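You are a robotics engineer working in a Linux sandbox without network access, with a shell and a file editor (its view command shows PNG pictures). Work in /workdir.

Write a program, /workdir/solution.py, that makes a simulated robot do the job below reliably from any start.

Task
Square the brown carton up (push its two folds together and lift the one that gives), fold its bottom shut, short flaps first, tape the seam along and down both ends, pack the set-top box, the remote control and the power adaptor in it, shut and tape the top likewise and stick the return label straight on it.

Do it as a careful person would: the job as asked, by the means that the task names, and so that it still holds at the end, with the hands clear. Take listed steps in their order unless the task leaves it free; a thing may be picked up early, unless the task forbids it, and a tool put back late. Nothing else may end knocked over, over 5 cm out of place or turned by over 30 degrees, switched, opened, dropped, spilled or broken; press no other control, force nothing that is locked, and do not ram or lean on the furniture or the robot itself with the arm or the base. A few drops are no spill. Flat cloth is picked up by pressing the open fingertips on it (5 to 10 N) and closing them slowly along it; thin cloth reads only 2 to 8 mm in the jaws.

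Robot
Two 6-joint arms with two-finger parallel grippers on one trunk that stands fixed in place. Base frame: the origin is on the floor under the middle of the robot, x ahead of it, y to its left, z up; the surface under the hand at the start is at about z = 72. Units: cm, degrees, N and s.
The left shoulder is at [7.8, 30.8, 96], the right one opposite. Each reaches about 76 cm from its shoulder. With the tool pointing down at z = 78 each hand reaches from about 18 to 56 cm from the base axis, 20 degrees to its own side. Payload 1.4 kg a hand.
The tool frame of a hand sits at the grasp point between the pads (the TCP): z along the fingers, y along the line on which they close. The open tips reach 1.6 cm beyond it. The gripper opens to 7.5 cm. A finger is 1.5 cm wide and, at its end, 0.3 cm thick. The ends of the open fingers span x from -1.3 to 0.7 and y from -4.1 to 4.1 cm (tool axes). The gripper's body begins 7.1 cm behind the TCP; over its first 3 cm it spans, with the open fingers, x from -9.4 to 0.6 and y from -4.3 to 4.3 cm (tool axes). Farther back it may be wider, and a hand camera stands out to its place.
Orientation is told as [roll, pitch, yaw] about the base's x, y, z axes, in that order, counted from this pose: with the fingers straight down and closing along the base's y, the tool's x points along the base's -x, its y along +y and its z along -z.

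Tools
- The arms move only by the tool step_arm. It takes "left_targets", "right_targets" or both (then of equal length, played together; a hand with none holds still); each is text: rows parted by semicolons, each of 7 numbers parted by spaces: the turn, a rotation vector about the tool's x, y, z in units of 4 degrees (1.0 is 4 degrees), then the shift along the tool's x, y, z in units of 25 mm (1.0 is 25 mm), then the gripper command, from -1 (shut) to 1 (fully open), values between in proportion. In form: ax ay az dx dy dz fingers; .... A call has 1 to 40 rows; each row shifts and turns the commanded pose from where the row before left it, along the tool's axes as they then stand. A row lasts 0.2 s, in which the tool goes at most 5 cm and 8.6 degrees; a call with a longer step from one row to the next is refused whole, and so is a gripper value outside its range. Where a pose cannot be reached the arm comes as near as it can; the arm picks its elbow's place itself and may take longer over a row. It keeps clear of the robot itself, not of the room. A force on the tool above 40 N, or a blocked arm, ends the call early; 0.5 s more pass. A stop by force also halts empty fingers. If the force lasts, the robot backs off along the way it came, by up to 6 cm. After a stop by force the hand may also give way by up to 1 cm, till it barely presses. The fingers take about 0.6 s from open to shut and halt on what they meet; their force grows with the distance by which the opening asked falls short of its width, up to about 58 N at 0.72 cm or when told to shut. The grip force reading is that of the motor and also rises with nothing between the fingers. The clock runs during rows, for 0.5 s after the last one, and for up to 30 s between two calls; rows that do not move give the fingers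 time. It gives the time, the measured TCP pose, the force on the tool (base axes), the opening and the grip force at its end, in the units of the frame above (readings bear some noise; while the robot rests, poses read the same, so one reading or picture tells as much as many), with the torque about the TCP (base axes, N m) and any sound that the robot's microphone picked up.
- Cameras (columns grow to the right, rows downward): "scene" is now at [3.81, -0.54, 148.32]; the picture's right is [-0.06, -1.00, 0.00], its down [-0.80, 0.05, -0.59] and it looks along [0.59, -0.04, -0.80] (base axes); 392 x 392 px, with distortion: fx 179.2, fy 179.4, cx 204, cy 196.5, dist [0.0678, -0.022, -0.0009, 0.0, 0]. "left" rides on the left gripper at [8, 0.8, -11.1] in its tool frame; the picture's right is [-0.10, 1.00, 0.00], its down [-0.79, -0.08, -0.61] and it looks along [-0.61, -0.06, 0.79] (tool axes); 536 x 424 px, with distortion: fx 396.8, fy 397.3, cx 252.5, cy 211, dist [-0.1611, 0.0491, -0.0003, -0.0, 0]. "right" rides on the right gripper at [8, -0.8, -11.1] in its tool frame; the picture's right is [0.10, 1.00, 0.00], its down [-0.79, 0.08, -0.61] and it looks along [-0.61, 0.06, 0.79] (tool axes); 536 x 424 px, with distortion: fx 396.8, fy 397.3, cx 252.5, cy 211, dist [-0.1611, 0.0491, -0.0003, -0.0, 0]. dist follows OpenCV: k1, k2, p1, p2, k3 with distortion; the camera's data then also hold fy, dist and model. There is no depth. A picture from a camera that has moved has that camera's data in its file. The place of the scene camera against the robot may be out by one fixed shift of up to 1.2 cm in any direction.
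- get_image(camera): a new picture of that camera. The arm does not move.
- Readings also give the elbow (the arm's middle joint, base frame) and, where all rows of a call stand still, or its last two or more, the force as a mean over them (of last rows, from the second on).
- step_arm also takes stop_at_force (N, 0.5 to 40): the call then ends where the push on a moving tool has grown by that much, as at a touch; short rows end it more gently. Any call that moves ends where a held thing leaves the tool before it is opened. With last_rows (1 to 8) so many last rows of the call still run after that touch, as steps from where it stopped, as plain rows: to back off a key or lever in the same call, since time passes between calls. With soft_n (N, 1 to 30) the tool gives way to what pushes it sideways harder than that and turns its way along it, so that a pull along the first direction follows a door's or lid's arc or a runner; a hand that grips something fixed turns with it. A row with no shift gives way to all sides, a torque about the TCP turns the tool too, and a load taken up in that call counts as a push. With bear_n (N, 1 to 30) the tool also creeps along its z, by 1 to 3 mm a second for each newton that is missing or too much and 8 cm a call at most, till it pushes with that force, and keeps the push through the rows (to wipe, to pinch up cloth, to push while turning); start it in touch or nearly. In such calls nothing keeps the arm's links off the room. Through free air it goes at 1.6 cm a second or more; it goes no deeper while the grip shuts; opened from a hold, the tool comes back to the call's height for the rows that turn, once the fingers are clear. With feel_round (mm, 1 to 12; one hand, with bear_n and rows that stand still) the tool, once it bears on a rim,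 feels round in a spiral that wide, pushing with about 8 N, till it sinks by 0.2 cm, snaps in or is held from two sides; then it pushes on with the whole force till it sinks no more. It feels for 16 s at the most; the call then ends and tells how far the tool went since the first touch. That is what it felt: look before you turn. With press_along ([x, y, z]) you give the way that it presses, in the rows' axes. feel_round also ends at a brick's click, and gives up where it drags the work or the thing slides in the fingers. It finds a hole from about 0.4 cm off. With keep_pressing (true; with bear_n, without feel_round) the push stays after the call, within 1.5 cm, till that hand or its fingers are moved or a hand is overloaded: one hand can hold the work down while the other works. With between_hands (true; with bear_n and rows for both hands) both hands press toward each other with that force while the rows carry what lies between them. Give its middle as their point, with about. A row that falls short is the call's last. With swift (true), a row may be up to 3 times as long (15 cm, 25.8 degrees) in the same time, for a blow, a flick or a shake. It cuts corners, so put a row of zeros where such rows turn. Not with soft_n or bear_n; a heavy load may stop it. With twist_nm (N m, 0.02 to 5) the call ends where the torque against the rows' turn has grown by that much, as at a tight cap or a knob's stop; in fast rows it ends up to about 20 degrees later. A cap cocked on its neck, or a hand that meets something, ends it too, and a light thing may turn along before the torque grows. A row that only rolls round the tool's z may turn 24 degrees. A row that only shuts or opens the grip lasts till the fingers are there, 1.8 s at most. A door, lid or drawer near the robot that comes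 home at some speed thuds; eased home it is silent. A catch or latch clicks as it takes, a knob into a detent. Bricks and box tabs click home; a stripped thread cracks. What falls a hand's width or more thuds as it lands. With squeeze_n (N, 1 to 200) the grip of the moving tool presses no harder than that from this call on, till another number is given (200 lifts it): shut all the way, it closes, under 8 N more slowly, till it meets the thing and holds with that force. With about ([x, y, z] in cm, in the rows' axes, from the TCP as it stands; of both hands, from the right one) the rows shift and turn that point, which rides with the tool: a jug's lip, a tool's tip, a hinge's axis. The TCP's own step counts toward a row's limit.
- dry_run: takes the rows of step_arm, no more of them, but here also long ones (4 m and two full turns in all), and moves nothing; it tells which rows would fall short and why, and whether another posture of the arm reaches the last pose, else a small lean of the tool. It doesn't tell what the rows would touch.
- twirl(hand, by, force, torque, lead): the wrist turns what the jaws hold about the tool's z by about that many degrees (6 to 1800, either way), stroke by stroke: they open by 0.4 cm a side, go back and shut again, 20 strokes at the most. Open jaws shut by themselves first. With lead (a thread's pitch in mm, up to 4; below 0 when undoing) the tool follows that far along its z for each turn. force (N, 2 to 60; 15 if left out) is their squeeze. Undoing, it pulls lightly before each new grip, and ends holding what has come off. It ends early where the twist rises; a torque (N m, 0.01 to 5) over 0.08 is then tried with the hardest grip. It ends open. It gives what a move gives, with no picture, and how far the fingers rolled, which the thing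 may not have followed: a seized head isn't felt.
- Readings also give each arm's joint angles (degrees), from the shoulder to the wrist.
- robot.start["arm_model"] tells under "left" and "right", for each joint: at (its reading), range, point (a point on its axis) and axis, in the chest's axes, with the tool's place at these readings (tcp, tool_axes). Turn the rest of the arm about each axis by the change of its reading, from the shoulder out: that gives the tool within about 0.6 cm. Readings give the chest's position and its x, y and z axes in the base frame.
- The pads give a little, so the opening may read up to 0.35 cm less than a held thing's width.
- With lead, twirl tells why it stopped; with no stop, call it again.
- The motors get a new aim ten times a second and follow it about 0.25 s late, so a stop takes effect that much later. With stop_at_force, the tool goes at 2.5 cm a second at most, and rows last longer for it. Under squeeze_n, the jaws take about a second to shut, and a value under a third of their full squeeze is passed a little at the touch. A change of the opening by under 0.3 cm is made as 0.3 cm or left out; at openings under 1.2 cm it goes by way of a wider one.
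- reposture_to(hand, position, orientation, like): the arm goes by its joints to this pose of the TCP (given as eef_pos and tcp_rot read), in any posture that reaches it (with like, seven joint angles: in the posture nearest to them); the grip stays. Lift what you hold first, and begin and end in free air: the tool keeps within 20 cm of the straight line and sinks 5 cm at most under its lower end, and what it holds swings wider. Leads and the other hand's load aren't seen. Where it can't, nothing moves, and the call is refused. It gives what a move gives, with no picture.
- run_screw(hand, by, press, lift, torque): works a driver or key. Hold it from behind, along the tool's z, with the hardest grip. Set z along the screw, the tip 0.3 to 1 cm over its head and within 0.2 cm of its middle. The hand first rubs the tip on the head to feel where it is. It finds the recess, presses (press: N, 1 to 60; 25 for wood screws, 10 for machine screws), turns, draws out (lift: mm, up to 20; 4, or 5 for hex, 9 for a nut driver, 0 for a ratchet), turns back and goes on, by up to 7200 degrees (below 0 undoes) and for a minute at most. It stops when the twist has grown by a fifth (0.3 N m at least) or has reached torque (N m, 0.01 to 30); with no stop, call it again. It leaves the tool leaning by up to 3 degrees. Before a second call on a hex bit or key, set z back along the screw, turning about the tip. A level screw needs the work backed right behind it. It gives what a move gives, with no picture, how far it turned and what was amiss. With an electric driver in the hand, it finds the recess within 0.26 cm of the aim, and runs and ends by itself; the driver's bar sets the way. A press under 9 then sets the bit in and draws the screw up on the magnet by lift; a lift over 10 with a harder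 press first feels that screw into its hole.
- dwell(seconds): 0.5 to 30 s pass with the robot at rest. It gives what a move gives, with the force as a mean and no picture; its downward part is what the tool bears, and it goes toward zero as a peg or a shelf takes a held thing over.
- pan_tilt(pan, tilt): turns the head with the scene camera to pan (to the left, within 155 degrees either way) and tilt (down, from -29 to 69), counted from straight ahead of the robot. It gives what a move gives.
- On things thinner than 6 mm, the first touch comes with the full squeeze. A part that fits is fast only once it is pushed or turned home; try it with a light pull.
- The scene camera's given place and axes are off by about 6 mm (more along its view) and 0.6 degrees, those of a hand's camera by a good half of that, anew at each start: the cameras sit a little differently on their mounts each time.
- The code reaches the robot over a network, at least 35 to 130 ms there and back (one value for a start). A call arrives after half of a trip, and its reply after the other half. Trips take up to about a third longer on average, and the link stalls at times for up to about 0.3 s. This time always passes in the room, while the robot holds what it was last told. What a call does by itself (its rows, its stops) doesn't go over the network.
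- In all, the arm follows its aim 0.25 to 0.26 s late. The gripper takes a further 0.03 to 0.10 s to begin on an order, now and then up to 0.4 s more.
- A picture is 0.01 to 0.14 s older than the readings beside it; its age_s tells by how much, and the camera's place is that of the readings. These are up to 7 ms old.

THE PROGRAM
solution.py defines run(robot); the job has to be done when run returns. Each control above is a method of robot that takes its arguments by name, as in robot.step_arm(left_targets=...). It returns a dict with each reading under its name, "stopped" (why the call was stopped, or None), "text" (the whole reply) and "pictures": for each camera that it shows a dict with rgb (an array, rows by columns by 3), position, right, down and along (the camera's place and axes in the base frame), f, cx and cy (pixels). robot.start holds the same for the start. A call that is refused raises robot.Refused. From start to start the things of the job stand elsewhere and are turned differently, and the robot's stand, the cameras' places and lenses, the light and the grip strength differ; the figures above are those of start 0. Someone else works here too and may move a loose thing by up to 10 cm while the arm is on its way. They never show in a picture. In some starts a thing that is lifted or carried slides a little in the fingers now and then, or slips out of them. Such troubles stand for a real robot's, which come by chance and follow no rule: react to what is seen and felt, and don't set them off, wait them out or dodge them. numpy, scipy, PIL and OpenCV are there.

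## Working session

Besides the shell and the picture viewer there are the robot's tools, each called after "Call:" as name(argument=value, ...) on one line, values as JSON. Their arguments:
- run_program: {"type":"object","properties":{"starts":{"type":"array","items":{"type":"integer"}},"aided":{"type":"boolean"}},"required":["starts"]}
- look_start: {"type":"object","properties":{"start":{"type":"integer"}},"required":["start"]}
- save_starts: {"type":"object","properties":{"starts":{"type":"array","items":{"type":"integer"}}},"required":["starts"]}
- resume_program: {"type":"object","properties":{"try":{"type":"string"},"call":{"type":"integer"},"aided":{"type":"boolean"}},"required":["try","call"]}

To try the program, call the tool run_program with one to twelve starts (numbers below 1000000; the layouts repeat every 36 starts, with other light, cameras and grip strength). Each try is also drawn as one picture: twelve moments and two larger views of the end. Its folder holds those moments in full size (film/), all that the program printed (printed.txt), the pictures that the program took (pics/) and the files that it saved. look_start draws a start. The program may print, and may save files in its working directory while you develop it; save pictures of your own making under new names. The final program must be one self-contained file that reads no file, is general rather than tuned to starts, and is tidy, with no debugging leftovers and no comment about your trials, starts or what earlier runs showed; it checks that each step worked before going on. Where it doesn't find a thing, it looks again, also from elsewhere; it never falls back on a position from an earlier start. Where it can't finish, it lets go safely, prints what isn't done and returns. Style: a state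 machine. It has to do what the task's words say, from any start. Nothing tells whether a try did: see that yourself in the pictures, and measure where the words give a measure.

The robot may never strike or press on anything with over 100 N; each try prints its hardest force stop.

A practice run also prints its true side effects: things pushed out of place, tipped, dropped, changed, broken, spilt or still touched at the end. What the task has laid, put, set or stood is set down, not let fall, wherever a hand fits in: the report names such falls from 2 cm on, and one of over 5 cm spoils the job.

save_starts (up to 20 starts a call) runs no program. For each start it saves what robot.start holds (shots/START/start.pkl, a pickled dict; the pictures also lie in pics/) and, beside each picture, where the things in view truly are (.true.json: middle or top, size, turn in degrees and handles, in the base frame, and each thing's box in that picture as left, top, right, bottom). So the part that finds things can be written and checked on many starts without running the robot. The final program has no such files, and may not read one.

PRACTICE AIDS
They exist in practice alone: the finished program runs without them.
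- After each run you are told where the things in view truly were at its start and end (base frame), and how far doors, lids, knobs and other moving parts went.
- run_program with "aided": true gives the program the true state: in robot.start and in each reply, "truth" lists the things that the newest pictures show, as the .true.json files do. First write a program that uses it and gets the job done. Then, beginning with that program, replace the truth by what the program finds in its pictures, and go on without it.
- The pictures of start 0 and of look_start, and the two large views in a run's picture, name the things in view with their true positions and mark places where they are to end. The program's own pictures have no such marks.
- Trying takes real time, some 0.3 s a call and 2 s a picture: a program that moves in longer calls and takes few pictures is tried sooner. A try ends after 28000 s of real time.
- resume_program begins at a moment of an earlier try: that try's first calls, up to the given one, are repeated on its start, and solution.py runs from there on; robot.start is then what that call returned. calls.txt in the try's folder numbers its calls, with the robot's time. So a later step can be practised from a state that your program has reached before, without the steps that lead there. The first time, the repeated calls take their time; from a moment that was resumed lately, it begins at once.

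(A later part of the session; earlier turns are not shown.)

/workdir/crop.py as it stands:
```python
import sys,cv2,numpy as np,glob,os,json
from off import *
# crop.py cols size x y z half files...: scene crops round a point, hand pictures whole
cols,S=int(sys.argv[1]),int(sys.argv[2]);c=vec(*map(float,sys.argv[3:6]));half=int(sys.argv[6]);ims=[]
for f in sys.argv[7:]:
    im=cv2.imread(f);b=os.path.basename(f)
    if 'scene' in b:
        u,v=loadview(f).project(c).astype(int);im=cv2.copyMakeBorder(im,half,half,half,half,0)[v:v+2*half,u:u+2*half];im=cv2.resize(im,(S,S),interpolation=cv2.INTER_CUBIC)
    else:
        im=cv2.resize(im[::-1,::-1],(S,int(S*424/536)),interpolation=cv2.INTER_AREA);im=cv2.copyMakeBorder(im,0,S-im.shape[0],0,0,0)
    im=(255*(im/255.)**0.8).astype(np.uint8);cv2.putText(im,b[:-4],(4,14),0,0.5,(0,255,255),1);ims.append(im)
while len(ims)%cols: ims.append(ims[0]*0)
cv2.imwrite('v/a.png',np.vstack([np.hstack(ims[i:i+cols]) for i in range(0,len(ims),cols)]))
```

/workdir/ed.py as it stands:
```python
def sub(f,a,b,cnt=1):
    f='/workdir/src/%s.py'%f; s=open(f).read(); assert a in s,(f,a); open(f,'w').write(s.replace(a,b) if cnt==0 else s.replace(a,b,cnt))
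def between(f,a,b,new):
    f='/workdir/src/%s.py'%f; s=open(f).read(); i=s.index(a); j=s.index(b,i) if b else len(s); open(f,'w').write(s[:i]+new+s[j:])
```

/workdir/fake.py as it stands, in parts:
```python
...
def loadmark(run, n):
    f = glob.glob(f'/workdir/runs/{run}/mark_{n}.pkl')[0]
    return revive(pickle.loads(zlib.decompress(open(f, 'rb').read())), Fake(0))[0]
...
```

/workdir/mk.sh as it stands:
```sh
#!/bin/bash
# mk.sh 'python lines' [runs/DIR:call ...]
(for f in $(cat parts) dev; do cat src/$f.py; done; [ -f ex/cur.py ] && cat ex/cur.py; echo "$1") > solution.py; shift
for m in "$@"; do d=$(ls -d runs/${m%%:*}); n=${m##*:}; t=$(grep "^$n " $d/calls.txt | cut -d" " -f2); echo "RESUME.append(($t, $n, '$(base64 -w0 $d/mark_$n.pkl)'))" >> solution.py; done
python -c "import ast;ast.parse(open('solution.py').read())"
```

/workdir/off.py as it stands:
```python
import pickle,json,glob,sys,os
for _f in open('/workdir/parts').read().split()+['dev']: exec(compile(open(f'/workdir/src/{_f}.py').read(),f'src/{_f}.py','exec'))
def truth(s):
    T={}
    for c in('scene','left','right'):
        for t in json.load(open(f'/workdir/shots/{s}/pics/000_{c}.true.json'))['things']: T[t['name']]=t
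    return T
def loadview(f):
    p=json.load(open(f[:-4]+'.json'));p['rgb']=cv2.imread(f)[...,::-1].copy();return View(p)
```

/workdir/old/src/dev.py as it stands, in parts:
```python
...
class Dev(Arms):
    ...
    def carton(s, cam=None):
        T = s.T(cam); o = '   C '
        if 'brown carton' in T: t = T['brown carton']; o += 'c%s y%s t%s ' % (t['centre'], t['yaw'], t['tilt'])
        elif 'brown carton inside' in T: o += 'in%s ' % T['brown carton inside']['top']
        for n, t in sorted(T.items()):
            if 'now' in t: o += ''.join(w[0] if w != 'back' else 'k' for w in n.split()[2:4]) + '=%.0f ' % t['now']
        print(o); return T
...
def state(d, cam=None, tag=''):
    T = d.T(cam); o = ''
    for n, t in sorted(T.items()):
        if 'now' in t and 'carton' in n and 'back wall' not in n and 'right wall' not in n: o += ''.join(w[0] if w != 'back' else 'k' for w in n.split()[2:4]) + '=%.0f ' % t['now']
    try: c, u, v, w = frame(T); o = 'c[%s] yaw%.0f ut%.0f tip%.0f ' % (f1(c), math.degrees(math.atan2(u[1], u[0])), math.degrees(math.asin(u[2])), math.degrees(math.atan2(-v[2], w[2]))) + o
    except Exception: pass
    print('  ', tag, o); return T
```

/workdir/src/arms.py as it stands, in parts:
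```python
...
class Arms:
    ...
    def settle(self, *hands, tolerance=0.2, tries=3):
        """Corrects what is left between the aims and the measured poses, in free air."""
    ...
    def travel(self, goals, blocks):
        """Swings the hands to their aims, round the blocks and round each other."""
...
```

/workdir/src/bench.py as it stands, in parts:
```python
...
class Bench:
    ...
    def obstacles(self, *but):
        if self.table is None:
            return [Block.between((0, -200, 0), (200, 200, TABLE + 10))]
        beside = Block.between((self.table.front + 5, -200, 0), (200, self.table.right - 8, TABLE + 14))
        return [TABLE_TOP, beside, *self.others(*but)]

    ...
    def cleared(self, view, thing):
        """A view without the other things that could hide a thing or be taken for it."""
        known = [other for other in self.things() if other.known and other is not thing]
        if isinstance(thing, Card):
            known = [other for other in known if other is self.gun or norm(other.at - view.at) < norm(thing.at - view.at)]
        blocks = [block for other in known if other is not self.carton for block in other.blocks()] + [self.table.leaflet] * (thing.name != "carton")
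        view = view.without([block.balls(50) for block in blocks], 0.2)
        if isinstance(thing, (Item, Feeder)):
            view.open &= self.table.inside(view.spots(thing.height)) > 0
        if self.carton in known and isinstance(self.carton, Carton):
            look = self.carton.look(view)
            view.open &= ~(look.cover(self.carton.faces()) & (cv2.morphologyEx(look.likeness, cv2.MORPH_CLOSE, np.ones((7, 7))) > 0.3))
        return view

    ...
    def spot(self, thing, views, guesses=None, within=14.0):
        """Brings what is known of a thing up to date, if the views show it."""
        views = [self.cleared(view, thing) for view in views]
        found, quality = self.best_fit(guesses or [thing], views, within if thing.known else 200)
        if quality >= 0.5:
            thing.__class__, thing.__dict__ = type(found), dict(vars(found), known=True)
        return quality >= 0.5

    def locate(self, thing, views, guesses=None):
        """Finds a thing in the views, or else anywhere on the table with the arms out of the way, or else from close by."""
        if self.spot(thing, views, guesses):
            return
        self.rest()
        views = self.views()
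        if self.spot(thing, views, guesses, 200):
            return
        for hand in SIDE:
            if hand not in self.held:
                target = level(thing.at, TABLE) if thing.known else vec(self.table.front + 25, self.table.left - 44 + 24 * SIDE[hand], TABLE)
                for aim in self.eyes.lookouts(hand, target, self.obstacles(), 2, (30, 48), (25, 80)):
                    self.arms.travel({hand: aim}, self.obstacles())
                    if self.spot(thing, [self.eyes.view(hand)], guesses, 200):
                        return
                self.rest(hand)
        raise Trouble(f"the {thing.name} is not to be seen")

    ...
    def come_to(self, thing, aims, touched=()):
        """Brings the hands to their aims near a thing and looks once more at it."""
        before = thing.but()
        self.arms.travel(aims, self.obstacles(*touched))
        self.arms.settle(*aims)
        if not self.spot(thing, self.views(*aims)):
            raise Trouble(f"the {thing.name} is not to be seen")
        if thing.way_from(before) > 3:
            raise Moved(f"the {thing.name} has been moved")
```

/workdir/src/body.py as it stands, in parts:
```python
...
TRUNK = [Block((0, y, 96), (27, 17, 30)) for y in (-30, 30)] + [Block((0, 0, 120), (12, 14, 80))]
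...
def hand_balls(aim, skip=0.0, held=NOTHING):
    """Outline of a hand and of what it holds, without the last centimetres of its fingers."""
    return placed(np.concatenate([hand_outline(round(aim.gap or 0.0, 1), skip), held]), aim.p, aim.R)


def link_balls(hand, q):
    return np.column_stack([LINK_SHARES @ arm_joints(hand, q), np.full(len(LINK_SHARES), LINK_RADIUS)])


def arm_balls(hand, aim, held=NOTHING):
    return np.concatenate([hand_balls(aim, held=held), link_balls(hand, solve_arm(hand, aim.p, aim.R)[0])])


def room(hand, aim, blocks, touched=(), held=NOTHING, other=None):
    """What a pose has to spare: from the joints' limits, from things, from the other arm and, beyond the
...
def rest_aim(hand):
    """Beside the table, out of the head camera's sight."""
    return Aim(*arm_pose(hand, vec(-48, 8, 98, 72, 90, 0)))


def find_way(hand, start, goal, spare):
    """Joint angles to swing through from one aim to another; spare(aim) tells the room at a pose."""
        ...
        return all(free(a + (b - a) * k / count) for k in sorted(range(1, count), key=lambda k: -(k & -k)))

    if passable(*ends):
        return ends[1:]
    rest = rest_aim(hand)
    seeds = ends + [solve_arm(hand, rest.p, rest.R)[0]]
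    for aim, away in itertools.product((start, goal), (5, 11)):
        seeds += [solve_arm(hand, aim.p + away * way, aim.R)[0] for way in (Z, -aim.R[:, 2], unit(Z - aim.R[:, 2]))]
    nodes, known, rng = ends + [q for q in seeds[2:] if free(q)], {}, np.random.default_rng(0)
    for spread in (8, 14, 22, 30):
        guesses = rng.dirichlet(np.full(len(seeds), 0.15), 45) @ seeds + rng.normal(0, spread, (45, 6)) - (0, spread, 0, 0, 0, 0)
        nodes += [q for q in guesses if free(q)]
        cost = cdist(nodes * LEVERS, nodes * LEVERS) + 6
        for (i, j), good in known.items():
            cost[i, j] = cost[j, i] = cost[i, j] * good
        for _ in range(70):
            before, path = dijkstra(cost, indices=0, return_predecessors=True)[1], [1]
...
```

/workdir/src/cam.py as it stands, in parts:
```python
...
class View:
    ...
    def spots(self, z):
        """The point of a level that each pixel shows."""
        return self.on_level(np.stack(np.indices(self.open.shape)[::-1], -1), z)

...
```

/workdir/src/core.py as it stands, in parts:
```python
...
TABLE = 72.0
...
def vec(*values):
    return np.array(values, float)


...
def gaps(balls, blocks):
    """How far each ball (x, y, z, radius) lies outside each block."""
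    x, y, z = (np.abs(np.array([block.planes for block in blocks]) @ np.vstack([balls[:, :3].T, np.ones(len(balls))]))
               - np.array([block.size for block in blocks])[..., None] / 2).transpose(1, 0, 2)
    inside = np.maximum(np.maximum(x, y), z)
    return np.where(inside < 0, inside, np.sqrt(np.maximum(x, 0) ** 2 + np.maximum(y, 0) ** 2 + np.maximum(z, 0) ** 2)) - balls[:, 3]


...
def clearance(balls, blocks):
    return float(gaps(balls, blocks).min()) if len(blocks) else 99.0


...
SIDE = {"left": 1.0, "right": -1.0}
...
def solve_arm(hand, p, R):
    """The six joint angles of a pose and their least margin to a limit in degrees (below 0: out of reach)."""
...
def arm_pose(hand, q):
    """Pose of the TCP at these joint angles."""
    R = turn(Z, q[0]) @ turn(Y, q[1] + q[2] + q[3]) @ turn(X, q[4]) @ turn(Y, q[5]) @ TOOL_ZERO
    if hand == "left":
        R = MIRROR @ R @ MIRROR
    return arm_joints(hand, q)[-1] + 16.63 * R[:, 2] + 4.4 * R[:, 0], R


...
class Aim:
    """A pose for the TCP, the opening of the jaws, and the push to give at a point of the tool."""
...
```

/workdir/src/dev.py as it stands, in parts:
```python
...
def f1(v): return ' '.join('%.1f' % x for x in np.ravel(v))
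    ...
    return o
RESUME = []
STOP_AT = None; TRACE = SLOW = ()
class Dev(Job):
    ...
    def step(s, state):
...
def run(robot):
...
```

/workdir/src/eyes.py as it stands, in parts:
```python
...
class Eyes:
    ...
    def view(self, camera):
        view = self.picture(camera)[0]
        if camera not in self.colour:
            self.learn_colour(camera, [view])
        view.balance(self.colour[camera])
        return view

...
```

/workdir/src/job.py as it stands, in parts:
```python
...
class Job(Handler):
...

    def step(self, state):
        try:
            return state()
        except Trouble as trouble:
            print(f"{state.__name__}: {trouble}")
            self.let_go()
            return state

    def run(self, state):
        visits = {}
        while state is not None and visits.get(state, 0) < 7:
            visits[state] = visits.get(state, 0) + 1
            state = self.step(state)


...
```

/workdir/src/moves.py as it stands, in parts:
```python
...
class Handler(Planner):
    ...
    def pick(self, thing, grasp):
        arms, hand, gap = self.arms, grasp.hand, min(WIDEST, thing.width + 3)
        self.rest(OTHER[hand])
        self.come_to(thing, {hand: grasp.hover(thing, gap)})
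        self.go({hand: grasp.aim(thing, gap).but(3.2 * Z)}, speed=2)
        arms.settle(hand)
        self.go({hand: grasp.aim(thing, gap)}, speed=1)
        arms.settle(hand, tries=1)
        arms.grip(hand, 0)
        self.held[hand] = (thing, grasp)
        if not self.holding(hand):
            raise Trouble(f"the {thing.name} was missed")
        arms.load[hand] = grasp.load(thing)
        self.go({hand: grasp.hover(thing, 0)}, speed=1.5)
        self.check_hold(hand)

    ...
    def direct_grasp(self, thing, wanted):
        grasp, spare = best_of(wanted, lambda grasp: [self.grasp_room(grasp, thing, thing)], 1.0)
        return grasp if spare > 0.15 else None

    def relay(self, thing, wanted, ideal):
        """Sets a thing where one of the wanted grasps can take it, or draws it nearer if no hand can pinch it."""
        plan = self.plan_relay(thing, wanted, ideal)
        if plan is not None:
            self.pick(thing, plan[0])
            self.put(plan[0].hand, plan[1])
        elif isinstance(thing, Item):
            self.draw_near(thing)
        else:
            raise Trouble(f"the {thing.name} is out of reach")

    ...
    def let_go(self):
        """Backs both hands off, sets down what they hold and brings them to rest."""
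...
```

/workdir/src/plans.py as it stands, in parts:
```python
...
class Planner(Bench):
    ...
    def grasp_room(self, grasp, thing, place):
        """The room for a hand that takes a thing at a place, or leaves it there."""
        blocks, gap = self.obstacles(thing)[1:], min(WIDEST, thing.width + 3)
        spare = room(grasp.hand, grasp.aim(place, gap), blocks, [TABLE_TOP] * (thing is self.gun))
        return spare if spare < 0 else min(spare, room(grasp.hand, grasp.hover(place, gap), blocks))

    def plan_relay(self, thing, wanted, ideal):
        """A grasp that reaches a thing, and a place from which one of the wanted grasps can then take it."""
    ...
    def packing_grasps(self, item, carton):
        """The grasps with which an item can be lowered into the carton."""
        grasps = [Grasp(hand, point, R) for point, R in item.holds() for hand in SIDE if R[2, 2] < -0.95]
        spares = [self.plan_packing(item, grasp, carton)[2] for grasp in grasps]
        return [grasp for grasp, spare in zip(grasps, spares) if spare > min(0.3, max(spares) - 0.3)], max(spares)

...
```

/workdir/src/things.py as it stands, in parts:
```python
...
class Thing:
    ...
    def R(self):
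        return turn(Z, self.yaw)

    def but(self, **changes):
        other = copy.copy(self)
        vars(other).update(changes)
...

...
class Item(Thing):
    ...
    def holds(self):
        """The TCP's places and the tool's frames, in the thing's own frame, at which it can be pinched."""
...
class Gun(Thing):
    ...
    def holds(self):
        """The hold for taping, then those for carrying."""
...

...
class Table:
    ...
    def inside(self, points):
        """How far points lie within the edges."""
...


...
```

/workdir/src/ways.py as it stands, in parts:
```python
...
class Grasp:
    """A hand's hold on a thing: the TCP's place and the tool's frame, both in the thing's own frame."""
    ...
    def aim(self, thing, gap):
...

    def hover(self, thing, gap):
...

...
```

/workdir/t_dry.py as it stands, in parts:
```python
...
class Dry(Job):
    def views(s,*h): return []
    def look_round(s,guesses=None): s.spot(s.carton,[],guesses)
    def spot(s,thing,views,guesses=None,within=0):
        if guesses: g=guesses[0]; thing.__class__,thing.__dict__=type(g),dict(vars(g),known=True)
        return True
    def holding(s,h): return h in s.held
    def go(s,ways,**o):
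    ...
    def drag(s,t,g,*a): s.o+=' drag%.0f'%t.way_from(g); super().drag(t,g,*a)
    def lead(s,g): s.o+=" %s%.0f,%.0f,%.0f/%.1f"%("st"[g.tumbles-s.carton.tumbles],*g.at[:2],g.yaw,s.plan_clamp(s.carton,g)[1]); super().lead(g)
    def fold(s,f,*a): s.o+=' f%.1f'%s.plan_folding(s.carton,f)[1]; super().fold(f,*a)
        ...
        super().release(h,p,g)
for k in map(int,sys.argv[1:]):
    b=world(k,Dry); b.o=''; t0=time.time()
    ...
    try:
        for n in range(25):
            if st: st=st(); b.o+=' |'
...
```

View /workdir/v/a.png

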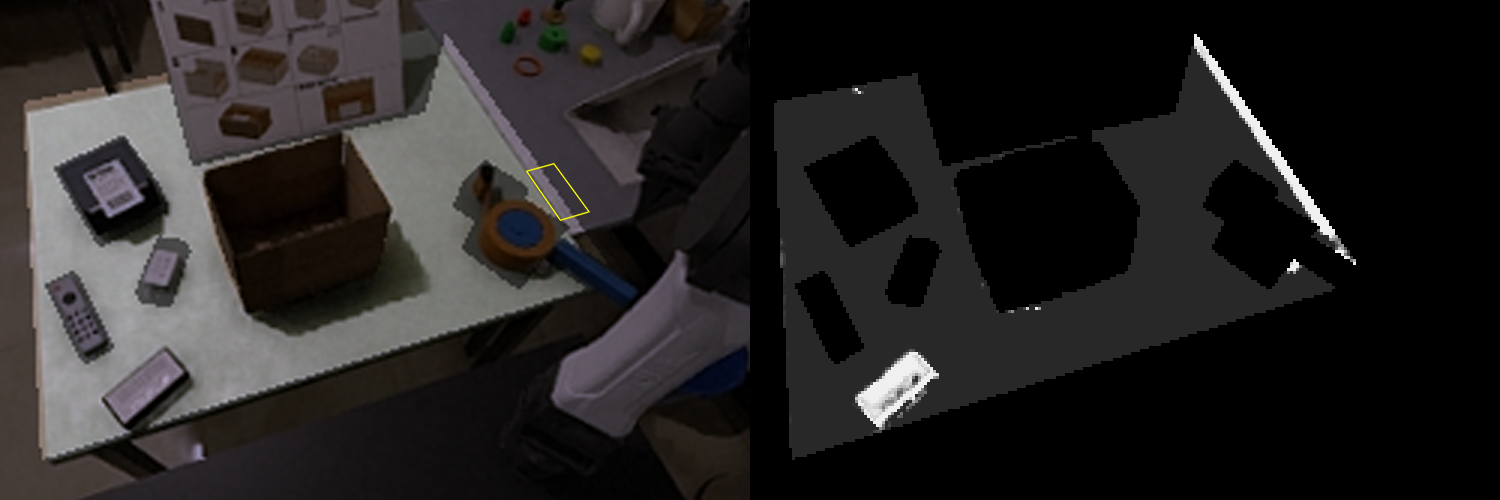

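```bash
cd /workdir && python - <<'E'
from ed import *
sub('bench','''        if isinstance(thing, (Item, Feeder)):
            view.open &= self.table.inside(view.spots(thing.height)) > 0
''','''        if isinstance(thing, Item):
            view.open &= self.table.inside(view.spots(TABLE)) > 0.3
''')
sub('bench','''        if self.spot(thing, views, guesses):
            return
''','''        if self.spot(thing, views, guesses, 200 if isinstance(thing, Item) else 14):
            return
''')
between('job','    def step(self, state):','    def run(self, state):','''    def step(self, state):
        try:
            return state()
        except Trouble as trouble:
            print(f"{state.__name__}: {trouble}")
        try:
            self.let_go()
        except Trouble as trouble:
            print(f"letting go: {trouble}")
        return state

''')
E
./mk.sh "STOP_AT=[('pack',6),('fold_short',1)]; TRACE=('pack',); SLOW=()" 066_start14:241
```

```text
(no output)
```

Call:
resume_program(try="066_start14", call=241, aided=true)

```text
start 14: the program ran to its end; ended at 579 s after 103 calls; force stops 0; side effects: none; picture: runs/068_start14/film.png
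truly, at the start (base frame, cm): brown carton middle [41.0, -13.4, 72.2], turned -88.0 degrees; set-top box middle [30.5, 11.8, 73.4], turned 117.0 degrees; brown carton inside top [36.8, -13.5, 79.8], turned -88.0 degrees; remote control middle [44.9, 20.1, 73.0], turned 17.0 degrees; power adaptor middle [47.5, 6.9, 73.5], turned 150.0 degrees; return label middle [62.3, 10.9, 79.5], turned -73.0 degrees; brown carton front bottom flap middle [32.3, -13.7, 72.2], turned to 0.0 degrees (shut 90.0, open 0.0); brown carton left bottom flap middle [32.6, -10.2, 72.8], turned to 0.0 degrees (shut 90.0, open 0.0); brown carton left wall middle [40.8, -9.9, 72.8], turned to 2.0 degrees (shut 90.0, open 0.0); brown carton back bottom flap middle [32.9, -28.7, 73.1], turned to 0.0 degrees (shut 90.0, open 0.0); brown carton back wall middle [41.6, -28.4, 73.1], turned to 178.0 degrees (shut 90.0, open 0.0); brown carton front top flap middle [49.6, -13.0, 72.2], turned to 0.0 degrees (shut 90.0, open 0.0); brown carton left top flap middle [49.1, -9.5, 72.8], turned to 0.0 degrees (shut 90.0, open 0.0); brown carton back top flap middle [50.2, -28.0, 73.1], turned to 0.0 degrees (shut 90.0, open 0.0); blue tape gun middle [51.7, -46.1, 74.9], turned -2.0 degrees; label feeder middle [65.4, 11.8, 75.7], turned -73.0 degrees
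truly, at the end (base frame, cm): brown carton middle [52.6, -13.9, 77.0], turned -86.0 degrees; remote control middle [48.4, -13.7, 73.7], turned 93.0 degrees; power adaptor middle [47.5, 6.9, 73.5], turned 150.0 degrees; return label middle [62.3, 10.9, 79.5], turned -73.0 degrees; blue tape gun middle [33.6, -52.0, 74.9], turned 28.0 degrees; brown carton right top flap middle [45.6, -25.8, 85.2], turned to -0.0 degrees (shut 90.0, open 0.0); brown carton right wall middle [45.6, -25.8, 77.0], turned to 87.8 degrees (shut 90.0, open 0.0); brown carton back top flap middle [37.3, -15.4, 85.6], turned to 0.5 degrees (shut 90.0, open 0.0); brown carton back wall middle [37.3, -15.4, 77.0], turned to 92.2 degrees (shut 90.0, open 0.0); brown carton right bottom flap middle [45.2, -22.0, 72.6], turned to 89.8 degrees (shut 90.0, open 0.0)
truly, parts that move: brown carton front bottom flap turns from 90 (shut) to 0 (open) degrees: 0 at the start, 0 to 90.2 on the way, 90.1 at the end; brown carton left bottom flap turns from 90 (shut) to 0 (open) degrees: 0 at the start, 0 to 89.9 on the way, 89.8 at the end; brown carton left wall turns from 90 (shut) to 0 (open) degrees: 2 at the start, 2 to 87.8 on the way, 87.8 at the end; brown carton back bottom flap turns from 90 (shut) to 0 (open) degrees: 0 at the start, 0 to 90.1 on the way, 90 at the end; brown carton back wall turns from 90 (shut) to 0 (open) degrees: 178 at the start, 92.2 to 178 on the way, 92.2 at the end; brown carton front top flap turns from 90 (shut) to 0 (open) degrees: 0 at the start, 0 to 1 on the way, 0.4 at the end; brown carton left top flap turns from 90 (shut) to 0 (open) degrees: 0 at the start, -4.2 to 1 on the way, -1.4 at the end; brown carton back top flap turns from 90 (shut) to 0 (open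) degrees: 0 at the start, 0 to 1.1 on the way, 0.5 at the end
250 r z76.1 d[-0.0 -0.2 0.1] P[0 0 0] F[-4 -9 1] r0
251 r z73.0 d[0.1 0.1 0.2] P[0 0 0] F[-0 0 1] r0
pack: the set-top box was missed
241 pack: T3 @45,-15,96 e[-0.1 0.8 0.2 3.1] w88/90 f-,-0,-,1 
267 r z76.6 d[0.1 0.3 0.6] P[0 0 0] F[-1 -1 2] r1
269 r z72.8 d[-0.0 0.1 0.0] P[0 0 0] F[0 -0 2] r0
271 r z79.6 d[-0.0 -0.2 -0.2] P[0 0 0] F[-2 -6 -3] r1
276 r z91.8 d[-0.1 -0.0 -0.0] P[0 0 0] F[-8 -6 -4] r0
277 r z79.4 d[0.1 0.1 -0.1] P[0 0 0] F[-0 -0 1] r0
278 r z77.4 d[0.3 -0.0 -0.1] P[0 0 0] F[7 2 -2] r1
280 r z74.1 d[1.1 0.8 0.9] P[0 0 0] F[-3 -1 3] r3
282 r z91.6 d[-0.3 -0.1 -0.3] P[0 0 0] F[2 1 -2] r1
257 pack: T3 @45,-14,95 e[1.3 0.5 0.2 1.2] w88/90 f-1,-0,0,0 set[-1.9 -2.5 2.1 -2]
292 l z75.9 d[0.3 -0.0 0.3] P[0 0 0] F[2 -0 1] r1
295 l z72.5 d[0.2 -0.1 0.0] P[0 0 0] F[1 1 2] r0
298 l z79.3 d[-0.2 -0.1 -0.1] P[0 0 0] F[-0 1 -3] r0
300 l z74.3 d[-0.2 -0.4 -0.1] P[0 0 0] F[1 0 0] r1
304 l z72.6 d[0.2 -0.1 0.4] P[0 0 0] F[-1 0 3] r0
306 l z79.7 d[0.2 -0.1 0.2] P[0 0 0] F[-0 -0 -2] r1
314 r z76.2 d[0.3 0.3 0.6] P[0 0 0] F[-0 0 2] r1
316 r z72.4 d[0.1 -0.0 -0.0] P[0 0 0] F[0 1 2] r0
318 r z79.1 d[-0.1 -0.3 -0.3] P[0 0 0] F[2 2 -3] r1
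323 r z92.0 d[-0.2 -0.1 0.2] P[0 0 0] F[-3 -0 -0] r0
325 r z79.5 d[0.3 -0.0 0.0] P[0 0 0] F[1 1 0] r1
327 r z77.3 d[0.1 -0.0 -0.1] P[0 0 0] F[-6 -3 0] r1
328 r z74.0 d[0.5 0.1 0.9] P[0 0 0] F[-2 -1 6] r1
330 r z91.4 d[-0.2 0.0 -0.4] P[0 0 0] F[-3 -2 -3] r1
282 pack: T3 @44,-15,94 e[-0.2 0.2 0.2 0.4] w88/90 f-1,-0,0,0 set[-2.2 -2.7 2.1 3] rem[0.5 3.7 1.7 -1]
pack: no free way for the right arm
330 pack: T3 @44,-14,97 e[-0.3 0.9 0.2 3.3] w88/90 f-,-0,-,0 set[-2.4 -2.7 2.1 0] rem[-0.1 3.8 1.7 -4]
pack: no free way for the right arm
337 pack: T3 @44,-14,97 e[-0.3 0.9 0.2 3.4] w88/90 f-,-0,-,0 set[-2.4 -2.8 2.1 0] rem[-0.1 3.8 1.7 -4]
```

```bash
cd /workdir && ls runs/068_start14/pics/*.png | xargs -n1 basename | tr '\n' ' '; rm -f v/a.png; python crop.py 4 330 42 0 78 70 $(ls runs/068_start14/pics/*.png | sed -n '3,4p;7,12p'); python - <<'E'
from fake import *
for r,n in (('068_start14',257),('068_start14',282),('068_start14',330)):
    j=loadmark(r,n); print(n,' | '.join('%s %s %.0f'%(t.name[:6],f1(t.at[:2]),t.yaw) for t in [j.carton]+j.items))
E
```

```text
286_scene.png 288_scene.png 289_scene.png 293_scene.png 294_right.png 304_scene.png 305_scene.png 310_scene.png 311_right.png 319_scene.png 320_right.png 329_scene.png 330_scene.png 335_scene.png 336_left.png 358_scene.png 359_right.png 367_scene.png 368_right.png 378_scene.png 379_scene.png 385_scene.png 386_scene.png 257 carton 44.9 -14.5 96 | set-to 30.0 12.1 117 | remote 44.0 20.0 16 | power  47.4 6.5 151
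282 carton 45.0 -14.4 95 | set-to 42.6 -16.6 95 | remote 44.0 20.0 16 | power  47.4 6.5 151
330 carton 44.0 -14.6 94 | set-to 42.6 -16.6 95 | remote 47.9 -14.3 94 | power  47.4 6.5 151
```

View /workdir/v/a.png

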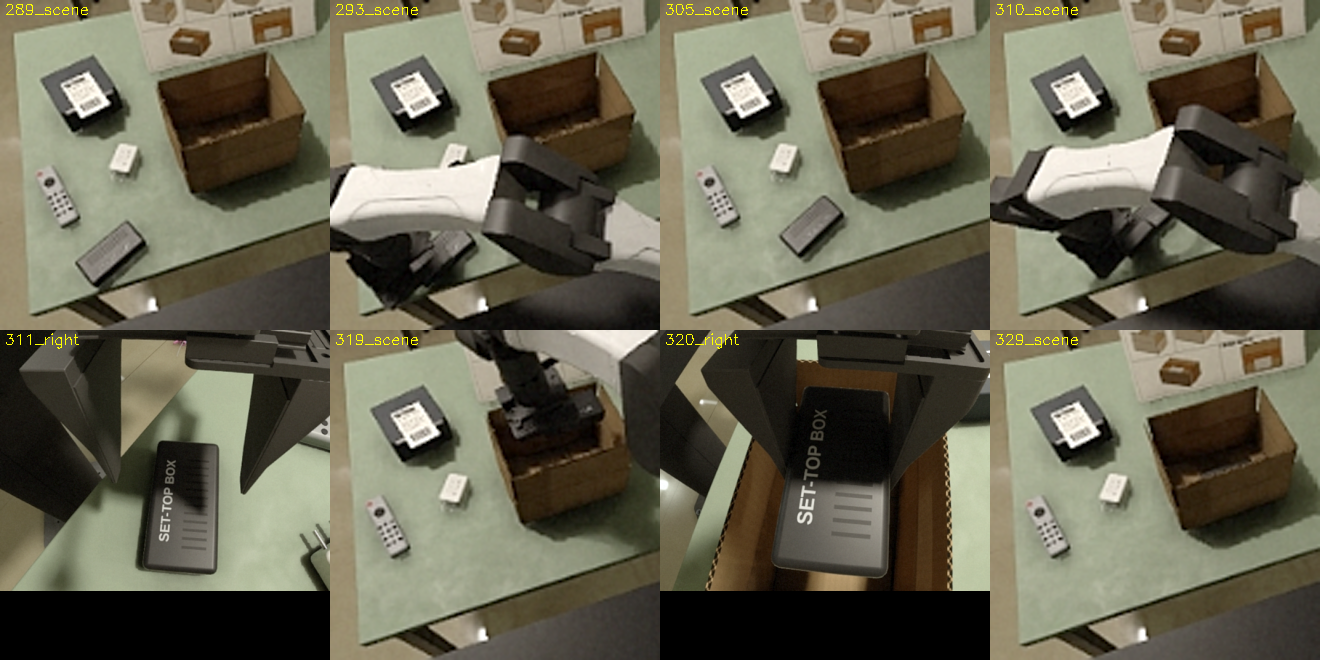

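```bash
cd /workdir && python - <<'E'
from fake import *
j=loadmark('068_start14',330); it=j.items[2]
W,sp=j.packing_grasps(it,j.carton); print(len(W),sp)
for g in W: print(g.hand,f1(g.R[:,2]),f1(g.R[:,0]),'%.1f'%j.grasp_room(g,it,it),f1(solve_arm(g.hand,g.hover(it,7.2).p,g.hover(it,7.2).R)[0]))
g=j.direct_grasp(it,W); a=g.hover(it,7.2); B=j.obstacles()
print(g.hand,[('%.1f'%clearance(arm_balls(g.hand,a),[b])) for b in B], clearance(hand_balls(a),TRUNK))
print(np.c_[link_balls(g.hand,solve_arm(g.hand,a.p,a.R)[0])[:,:3], gaps(link_balls(g.hand,solve_arm(g.hand,a.p,a.R)[0]),B).min(0)])
print(f1(j.arms.last_q['right']), f1(j.arms.last_q['left']))
E
```

```text
6 0.6500000000121873
right -0.0 -0.0 -1.0 1.0 0.0 0.0 -7.2 37.5 80.0 13.8 86.2 90.0 66.0
right -0.0 -0.0 -1.0 -1.0 0.0 0.0 -3.8 45.5 79.5 13.8 86.7 90.0 -106.0
right -0.2 -0.0 -1.0 1.0 0.0 -0.2 -4.9 41.0 79.2 13.8 82.8 101.2 69.1
right -0.2 -0.0 -1.0 -1.0 0.0 0.2 -0.1 49.1 75.3 24.7 77.4 101.7 -102.6
right 0.2 0.0 -1.0 1.0 0.0 0.2 -9.8 34.3 81.7 13.8 90.1 79.3 62.3
right 0.2 0.0 -1.0 -1.0 0.0 -0.2 -5.8 41.7 79.4 13.8 91.0 78.7 -110.1Traceback (most recent call last):
  File "<stdin>", line 5, in <module>
AttributeError: 'NoneType' object has no attribute 'hover'
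```

```bash
cd /workdir && python - <<'E'
from fake import *
j=loadmark('068_start14',330); it=j.items[2]
W,sp=j.packing_grasps(it,j.carton)
g,pl=j.plan_relay(it,W,vec(38,2,0)); print(g.hand,f1(g.R[:,2]),f1(g.R[:,0]),f1(pl.at[:2]),pl.yaw,j.grasp_room(g,it,it),j.grasp_room(g,it,pl))
a=g.hover(it,7.2); B=j.obstacles()
print([('%.1f'%clearance(arm_balls(g.hand,a),[b])) for b in B], f1(solve_arm(g.hand,a.p,a.R)[0]))
for g in [Grasp(h,*x) for x in it.holds() for h in SIDE]:
    r=j.grasp_room(g,it,it)
    if r>0.3: print(g.hand,f1(g.R[:,2]),f1(g.R[:,0]),'%.1f'%r,end=' | ')
E
```

```text
right -0.4 -0.0 -0.9 -0.9 0.0 0.4 38.0 4.0 165 1.2228469257995584 1.9035078102736862
['7.6', '50.2', '18.9', '5.1', '41.1', '34.7', '40.5', '7.8', '4.9'] 52.8 70.1 40.1 65.8 114.7 -99.5
left -0.4 -0.0 -0.9 0.9 0.0 -0.4 1.2 | right -0.4 -0.0 -0.9 -0.9 0.0 0.4 1.2 | left -0.6 -0.0 -0.8 0.8 0.0 -0.6 2.5 | right -0.6 -0.0 -0.8 0.8 0.0 -0.6 1.2 | right -0.6 -0.0 -0.8 -0.8 0.0 0.6 2.0 | left -0.8 -0.0 -0.6 0.6 0.0 -0.8 2.5 | right -0.8 -0.0 -0.6 0.6 0.0 -0.8 2.5 | right -0.8 -0.0 -0.6 -0.6 0.0 0.8 1.5 | right -0.0 -0.1 -1.0 -1.0 0.0 0.0 1.9 | right -0.2 -0.1 -1.0 -1.0 0.0 0.2 2.3 | right -0.4 -0.1 -0.9 -0.9 0.1 0.4 2.5 | left -0.6 -0.1 -0.8 0.8 -0.1 -0.6 1.3 | right -0.6 -0.1 -0.8 0.8 -0.1 -0.6 1.3 | right -0.6 -0.1 -0.8 -0.8 0.1 0.6 2.5 | left -0.8 -0.1 -0.6 0.6 -0.1 -0.8 2.5 | right -0.8 -0.1 -0.6 0.6 -0.1 -0.8 2.5 | right -0.8 -0.1 -0.6 -0.6 0.1 0.8 2.5 | left -0.2 0.1 -1.0 1.0 0.0 -0.2 1.2 | left -0.4 0.1 -0.9 0.9 0.1 -0.4 2.4 | left -0.6 0.1 -0.8 0.8 0.1 -0.6 2.5 | left -0.8 0.1 -0.6 0.6 0.1 -0.8 2.5 | 
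```

```bash
cd /workdir && python - <<'E'
from ed import *
sub('core','''    nodes, known, rng = ends''','''    for q, lift in itertools.product(ends, (5, 30)):
        seeds += [vec(q[0], lift, 80 - lift, 80, *q[4:]), vec(q[0], lift, 80 - lift, 80, 90, q[5] / 2)]
    nodes, known, rng = ends''')
sub('bench','''        before = thing.but()
        self.arms.travel(aims, self.obstacles(*touched))
        self.arms.settle(*aims)
        if not self.spot(thing, self.views(*aims)):
''','''        self.arms.travel(aims, self.obstacles(*touched))
        self.look_closely(thing, *aims)

    def look_closely(self, thing, *hands):
        before = thing.but()
        self.arms.settle(*hands)
        if not self.spot(thing, self.views(*hands)):
''')
sub('moves','''        self.go({hand: grasp.aim(thing, gap).but(3.2 * Z)}, speed=2)
        arms.settle(hand)
''','''        self.go({hand: grasp.aim(thing, gap).but(3.5 * Z)}, speed=2)
        self.look_closely(thing, hand)
        self.go({hand: grasp.aim(thing, gap).but(3.2 * Z)})
''')
sub('t_dry' if 0 else 'dev','RESUME = []','RESUME = []')
E
sed -n 1,200p ed.py | head -20
python - <<'E'
import re
s=open('/workdir/t_dry.py').read()
s=s.replace("    def look_round(s,guesses=None): s.spot(s.carton,[],guesses)\n","""    def look_round(s,guesses=None):
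        if guesses and isinstance(guesses[-1],Carton) and not s.carton.taped: guesses=[g for g in guesses if g.tumbles==s.tt]
        s.spot(s.carton,[],guesses)
    tt=0
""")
s=s.replace("super().lead(g)","super().lead(g); s.tt=g.tumbles")
s=s.replace("for k in map(int","Carton.top_in=lambda c,v: 'taped' if sys._getframe(1).f_code.co_name=='tape' else ('taped','plain','open')[b.tt-1]\nfor k in map(int")
s=s.replace("range(25)","range(35)")
open('/workdir/t_dry.py','w').write(s)
E
(python t_dry.py 0 2 4 6 8 10 12 14 16 > /tmp/d0.txt 2>&1 &) ; timeout 570 python t_dry.py 25 27 35 7 15 > /tmp/d1.txt 2>&1; cat /tmp/d0.txt /tmp/d1.txt
```

```text
def sub(f,a,b,cnt=1):
    f='/workdir/src/%s.py'%f; s=open(f).read(); assert a in s,(f,a); open(f,'w').write(s.replace(a,b) if cnt==0 else s.replace(a,b,cnt))
def between(f,a,b,new):
    f='/workdir/src/%s.py'%f; s=open(f).read(); i=s.index(a); j=s.index(b,i) if b else len(s); open(f,'w').write(s[:i]+new+s[j:])
0  R12/2.5 | | | t39,-15,95/1.1 | | f0.8 | s45,-17,130/1.3 f1.2 | T1.5 R15/1.2 | t43,-17,95/1.3 | t41,-19,95/1.8 | | R0/1.1 P0.7 | L0/2.5>38,2 R0/2.5 P0.8 | drag7 L0/2.1>38,2 R0/2.0 P0.7 | | f0.8 | s45,-15,130/1.3 f1.2 | T1.4 R15/1.2 | R12/2.5 | | 9s 652s
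2  R0/2.5 | drag5 | | | t43,-13,95/1.1 | | f0.8 | s43,-15,124/1.3 f1.2 | T1.4 R15/1.6 | t45,-15,95/0.8 | t45,-15,95/1.3 | | R0/1.7 P0.7 | L14/1.2>29,-4 R0/1.3 P0.8 | R0/1.3 P0.7 | | f0.8 | s43,-15,124/1.3 f1.1 | T1.3 R15/1.6 | R0/2.5 | | 19s 646s
4  R0/2.1 | drag8 | | | t43,-13,95/1.1 | | f0.8 | s45,-15,130/1.3 f1.2 | T1.4 R15/1.6 | t45,-15,95/1.3 | t45,-15,95/1.3 | | R12/2.3>38,-38 R12/1.5 P0.7 | L40/2.5>38,4 R12/2.3 P0.4 | L40/2.5>38,4 R12/2.3 P0.7 | | f0.8 | s45,-15,130/1.3 f1.2 | T1.4 R15/1.6 | R0/2.4 | | 15s 688s
6  R0/2.5 | drag7 | | | t43,-13,95/1.1 | | f0.8 | s45,-15,130/1.3 f1.2 | T1.4 R15/1.4 | t45,-15,95/1.3 | t45,-15,95/1.3 | | L12/2.5>32,4 R12/1.8 P0.7 | L0/2.3>35,4 R0/1.3 P0.8 | drag27 R0/2.4 P0.6 | | f0.8 | s45,-15,130/1.3 f1.2 | T1.4 R15/1.4 | R0/2.5 | | 10s 681s
25  R24/2.5 | drag10 | | | t45,-11,95/0.9 | | f0.8 | s45,-15,130/1.3 f1.2 | T1.4 R15/1.6 | t49,-15,95/1.3 | t45,-15,95/1.3 | | L25/1.2>41,6 R14/1.6 P0.8 | L0/1.4>41,6 R8/1.9 P0.8 | drag28 TROUBLE pack no free way for the right arm 13s 432s
27  R0/0.6 | drag11 | | | t45,-11,95/0.9 | | f0.8 | s45,-15,130/1.3 f1.2 | T1.4 R15/1.4 | t49,-15,95/1.3 | t45,-15,95/1.3 | | L25/2.2>41,6 R0/2.5 P0.7 | L12/2.5>41,6 R8/1.9 P0.8 | drag5 drag12 R40/0.7>41,6 R0/2.5 P0.7 | | f0.8 | s45,-15,130/1.3 f1.2 | T1.4 R15/1.4 | R0/2.4 | | 29s 711s
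35  R36/1.9 | drag9 | | | t45,-23,85/0.5 | | f-3.9 TROUBLE fold_short the flaps are out of reach 4s 109s
7  R12/2.5 | drag9 | | | t47,-9,85/1.4 | | f0.8 | s47,-15,130/1.3 f1.2 | T1.5 R15/1.5 | t51,-11,95/1.3 | t45,-15,95/1.3 | | R14/0.6 P0.8 | L25/1.2>44,6 R0/1.4 TROUBLE pack no free way for the right arm 7s 386s
15  R36/2.5 | drag8 | | | t45,-11,95/0.9 | | f0.8 | s45,-15,130/1.3 f1.2 | T1.4 R15/1.3 | t49,-15,95/1.3 | t45,-15,95/1.3 | | L12/2.5>41,6 R14/1.6 P0.8 | drag18 R14/0.7 P0.9 | L55/1.3>41,6 R14/1.6 P0.8 | | f0.8 | s45,-15,130/1.3 f1.2 | T1.4 R15/1.3 | R36/1.9 | | 11s 684sTraceback (most recent call last):
  File "<stdin>", line 2, in <module>
  File "/workdir/ed.py", line 2, in sub
    f='/workdir/src/%s.py'%f; s=open(f).read(); assert a in s,(f,a); open(f,'w').write(s.replace(a,b) if cnt==0 else s.replace(a,b,cnt))
                                                       ^^^^^^
AssertionError: ('/workdir/src/core.py', '    nodes, known, rng = ends')
```

```bash
cd /workdir && cat /tmp/d0.txt | tail -n +5; pkill -f t_dry; python - <<'E'
from ed import *
sub('body','''    nodes, known, rng = ends''','''    for q, lift in itertools.product(ends, (5, 30)):
        seeds += [vec(q[0], lift, 80 - lift, 80, *q[4:]), vec(q[0], lift, 80 - lift, 80, 90, q[5] / 2)]
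    nodes, known, rng = ends''')
sub('bench','''        before = thing.but()
        self.arms.travel(aims, self.obstacles(*touched))
        self.arms.settle(*aims)
        if not self.spot(thing, self.views(*aims)):
''','''        self.arms.travel(aims, self.obstacles(*touched))
        self.look_closely(thing, *aims)

    def look_closely(self, thing, *hands):
        before = thing.but()
        self.arms.settle(*hands)
        if not self.spot(thing, self.views(*hands)):
''')
sub('moves','''        self.go({hand: grasp.aim(thing, gap).but(3.2 * Z)}, speed=2)
        arms.settle(hand)
''','''        self.go({hand: grasp.aim(thing, gap).but(3.5 * Z)}, speed=2)
        self.look_closely(thing, hand)
        self.go({hand: grasp.aim(thing, gap).but(3.2 * Z)})
''')
E
cat off.py | head -12; ./mk.sh "STOP_AT=[('fold_short',2),('fold_long',2),('tape',2),('label',1)]; TRACE=(); SLOW=()" 068_start14:330;  timeout 570 python t_dry.py 25 7 16
```

```text
import pickle,json,glob,sys,os
for _f in open('/workdir/parts').read().split()+['dev']: exec(compile(open(f'/workdir/src/{_f}.py').read(),f'src/{_f}.py','exec'))
def truth(s):
    T={}
    for c in('scene','left','right'):
        for t in json.load(open(f'/workdir/shots/{s}/pics/000_{c}.true.json'))['things']: T[t['name']]=t
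    return T
def loadview(f):
    p=json.load(open(f[:-4]+'.json'));p['rgb']=cv2.imread(f)[...,::-1].copy();return View(p)
25  R24/2.5 | drag10 | | | t45,-11,95/0.9 | | f0.8 | s45,-15,130/1.3 f1.2 | T1.4 R15/1.6 | t49,-15,95/1.3 | t45,-15,95/1.3 | | L25/1.2>41,6 R14/1.6 P0.8 | L0/1.4>41,6 R8/1.9 P0.8 | drag28 TROUBLE pack no free way for the right arm 13s 437s
7  R12/2.5 | drag9 | | | t47,-9,85/1.4 | | f0.8 | s47,-15,130/1.3 f1.2 | T1.5 R15/1.5 | t51,-11,95/1.3 | t45,-15,95/1.3 | | R14/0.6 P0.8 | L25/1.2>44,6 R0/1.4 TROUBLE pack no free way for the right arm 8s 386s
16  R12/2.5 | drag25 | drag20 | | | t39,-19,95/1.1 | | f0.7 | s43,-19,130/0.9 f1.2 | T1.6 R15/1.5 | s39,-19,95/0.9 t41,-19,95/1.3 | t39,-19,95/1.8 | | L26/0.5>35,0 R0/1.1 P0.7 | R8/0.5 TROUBLE pack no free way for the right arm 12s 431s
```

Call:
resume_program(try="068_start14", call=330, aided=true)

```text
start 14: the program ran to its end; ended at 612 s after 49 calls; force stops 0; side effects: none; picture: runs/069_start14/film.png
truly, at the start (base frame, cm): brown carton middle [41.0, -13.4, 72.2], turned -88.0 degrees; set-top box middle [30.5, 11.8, 73.4], turned 117.0 degrees; brown carton inside top [36.8, -13.5, 79.8], turned -88.0 degrees; remote control middle [44.9, 20.1, 73.0], turned 17.0 degrees; power adaptor middle [47.5, 6.9, 73.5], turned 150.0 degrees; return label middle [62.3, 10.9, 79.5], turned -73.0 degrees; brown carton front bottom flap middle [32.3, -13.7, 72.2], turned to 0.0 degrees (shut 90.0, open 0.0); brown carton left bottom flap middle [32.6, -10.2, 72.8], turned to 0.0 degrees (shut 90.0, open 0.0); brown carton left wall middle [40.8, -9.9, 72.8], turned to 2.0 degrees (shut 90.0, open 0.0); brown carton back bottom flap middle [32.9, -28.7, 73.1],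 turned to 0.0 degrees (shut 90.0, open 0.0); brown carton back wall middle [41.6, -28.4, 73.1], turned to 178.0 degrees (shut 90.0, open 0.0); brown carton front top flap middle [49.6, -13.0, 72.2], turned to 0.0 degrees (shut 90.0, open 0.0); brown carton left top flap middle [49.1, -9.5, 72.8], turned to 0.0 degrees (shut 90.0, open 0.0); brown carton back top flap middle [50.2, -28.0, 73.1], turned to 0.0 degrees (shut 90.0, open 0.0); blue tape gun middle [51.7, -46.1, 74.9], turned -2.0 degrees; label feeder middle [65.4, 11.8, 75.7], turned -73.0 degrees
truly, at the end (base frame, cm): brown carton middle [52.6, -13.9, 77.0], turned -86.0 degrees; remote control middle [48.4, -13.7, 73.7], turned 93.0 degrees; power adaptor middle [47.5, 6.9, 73.5], turned 150.0 degrees; return label middle [62.3, 10.9, 79.5], turned -73.0 degrees; blue tape gun middle [33.6, -52.0, 74.9], turned 28.0 degrees; brown carton right top flap middle [45.6, -25.8, 85.2], turned to -0.0 degrees (shut 90.0, open 0.0); brown carton right wall middle [45.6, -25.8, 77.0], turned to 87.8 degrees (shut 90.0, open 0.0); brown carton back top flap middle [37.3, -15.4, 85.6], turned to 0.5 degrees (shut 90.0, open 0.0); brown carton back wall middle [37.3, -15.4, 77.0], turned to 92.2 degrees (shut 90.0, open 0.0); brown carton right bottom flap middle [45.2, -22.0, 72.6], turned to 89.8 degrees (shut 90.0, open 0.0)
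truly, parts that move: brown carton front bottom flap turns from 90 (shut) to 0 (open) degrees: 0 at the start, 0 to 90.2 on the way, 90.1 at the end; brown carton left bottom flap turns from 90 (shut) to 0 (open) degrees: 0 at the start, 0 to 89.9 on the way, 89.8 at the end; brown carton left wall turns from 90 (shut) to 0 (open) degrees: 2 at the start, 2 to 87.8 on the way, 87.8 at the end; brown carton back bottom flap turns from 90 (shut) to 0 (open) degrees: 0 at the start, 0 to 90.1 on the way, 90 at the end; brown carton back wall turns from 90 (shut) to 0 (open) degrees: 178 at the start, 92.2 to 178 on the way, 92.2 at the end; brown carton front top flap turns from 90 (shut) to 0 (open) degrees: 0 at the start, 0 to 1 on the way, 0.4 at the end; brown carton left top flap turns from 90 (shut) to 0 (open) degrees: 0 at the start, -4.2 to 1 on the way, -1.4 at the end; brown carton back top flap turns from 90 (shut) to 0 (open) degrees: 0 at the start, 0 to 1.1 on the way, 0.5 at the end
pack: no free way for the right arm
330 pack: T3 @44,-14,97 e[-0.3 0.8 0.2 3.6] w88/90 f-,-0,-,0 set[-2.3 -2.8 2.1 -0] rem[-0.0 3.7 1.7 -4]
pack: no free way for the right arm
337 pack: T3 @44,-14,97 e[-0.3 0.8 0.2 3.6] w88/90 f-,-0,-,0 set[-2.4 -2.7 2.1 -0] rem[-0.0 3.8 1.7 -4]
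pack: no free way for the right arm
344 pack: T3 @44,-14,97 e[-0.2 0.9 0.2 3.7] w88/90 f-,-0,-,0 set[-2.4 -2.8 2.1 -0] rem[-0.1 3.7 1.7 -4]
pack: no free way for the right arm
351 pack: T3 @44,-14,97 e[-0.3 0.9 0.2 3.6] w88/90 f-,-0,-,0 set[-2.4 -2.8 2.1 -0] rem[-0.0 3.8 1.7 -4]
pack: no free way for the right arm
358 pack: T3 @44,-14,97 e[-0.3 0.9 0.2 3.5] w88/90 f-,-0,-,0 set[-2.4 -2.7 2.1 0] rem[-0.0 3.8 1.7 -4]
pack: no free way for the right arm
365 pack: T3 @44,-14,97 e[-0.2 0.9 0.2 3.4] w88/90 f-,-0,-,0 set[-2.4 -2.8 2.1 0] rem[-0.1 3.7 1.7 -4]
pack: no free way for the right arm
372 pack: T3 @44,-14,97 e[-0.3 0.9 0.2 3.6] w88/90 f-,-0,-,0 set[-2.4 -2.8 2.1 0] rem[-0.0 3.8 1.7 -4]
```

```bash
cd /workdir && python - <<'E'
from fake import *
j=loadmark('068_start14',330); it=j.items[2]
W,sp=j.packing_grasps(it,j.carton)
g,pl=j.plan_relay(it,W,vec(38,2,0)); a=g.hover(it,7.2); B=j.obstacles()
other=arm_balls('left',rest_aim('left')); sp=lambda aim: room('right',aim,B,other=other)
q=solve_arm('right',a.p,a.R)[0]; print(f1(q),sp(a))
for lift in (5,30):
  for qq in (vec(q[0],lift,80-lift,80,*q[4:]),vec(q[0],lift,80-lift,80,90,q[5]/2)):
    A=Aim(*arm_pose('right',qq),7.2); print(f1(qq),f1(A.p),'%.1f'%sp(A),'%.1f'%clearance(hand_balls(A),TRUNK),f1(solve_arm('right',A.p,A.R)[0]),' '.join('%.0f'%sp(Aim(*arm_pose('right',q+(qq-q)*k/10),7.2)) for k in range(11)))
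for st in (rest_aim('right').but(gap=7.2), j.arms.aim['right'].but(gap=7.2)):
    try: print(sp(st),find_way('right',st,a,sp))
    except Trouble as e: print(e)
E
```

```text
52.8 70.1 40.1 65.8 114.7 -99.5 1.2228469257995584
52.8 5.0 75.0 80.0 114.7 -99.5 35.9 -8.6 113.3 1.2 14.1 52.8 5.0 75.0 80.0 114.7 -99.5 1 2 2 2 2 2 2 2 2 1 1
52.8 5.0 75.0 80.0 90.0 -49.8 28.6 -5.8 108.9 1.2 13.1 52.8 5.0 75.0 80.0 90.0 -49.8 1 2 2 2 2 2 2 2 2 1 1
52.8 30.0 50.0 80.0 114.7 -99.5 42.5 0.1 109.8 1.2 20.7 52.8 30.0 50.0 80.0 114.7 -99.5 1 1 1 2 2 2 2 2 2 1 1
52.8 30.0 50.0 80.0 90.0 -49.8 35.2 2.9 105.5 1.2 17.8 52.8 30.0 50.0 80.0 90.0 -49.8 1 1 1 2 2 2 2 2 2 1 1
no free way for the right arm
1.3371310699211107 [array([ 51.12,  27.65,  74.81,  68.67,  83.69, -52.57]), array([ 52.81,  70.11,  40.05,  65.82, 114.7 , -99.54])]
```

```bash
cd /workdir && python - <<'E'
from ed import *
sub('body','''[vec(q[0], lift, 80 - lift, 80, *q[4:]), vec(q[0], lift, 80 - lift, 80, 90, q[5] / 2)]''','''[vec(q[0], lift, 85 - lift, 70, *q[4:]), vec(q[0], lift, 85 - lift, 70, 90, q[5] / 2)]''')
E
./mk.sh "STOP_AT=[('pack',4),('fold_short',2),('fold_long',2),('tape',2),('label',1)]; TRACE=(); SLOW=()" 068_start14:330;  timeout 570 python t_dry.py 25 7 16
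```

```text
25  R24/2.5 | drag10 | | | t45,-11,95/0.9 | | f0.8 | s45,-15,130/1.3 f1.2 | T1.4 R15/1.6 | t49,-15,95/1.3 | t45,-15,95/1.3 | | L25/1.2>41,6 R14/1.6 P0.8 | L0/1.4>41,6 R8/1.9 P0.8 | drag28 TROUBLE pack no free way for the right arm 14s 433s
7  R12/2.5 | drag9 | | | t47,-9,85/1.4 | | f0.8 | s47,-15,130/1.3 f1.2 | T1.5 R15/1.5 | t51,-11,95/1.3 | t45,-15,95/1.3 | | R14/0.6 P0.8 | L25/1.2>44,6 R0/1.4 P0.8 | L55/1.7>44,6 R14/1.5 P0.8 | | f0.8 | s45,-15,130/1.3 f1.2 | T1.4 R15/1.5 | R12/2.5 | | 11s 675s
16  R12/2.5 | drag25 | drag20 | | | t39,-19,95/1.1 | | f0.7 | s43,-19,130/0.9 f1.2 | T1.6 R15/1.5 | s39,-19,95/0.9 t41,-19,95/1.3 | t39,-19,95/1.8 | | L26/0.5>35,0 R0/1.1 P0.7 | R8/0.5 P0.8 | drag25 R8/2.5 P0.8 | | f0.8 | s45,-15,130/1.3 f1.2 | T1.4 R15/1.5 | R12/2.5 | | 18s 710s
```

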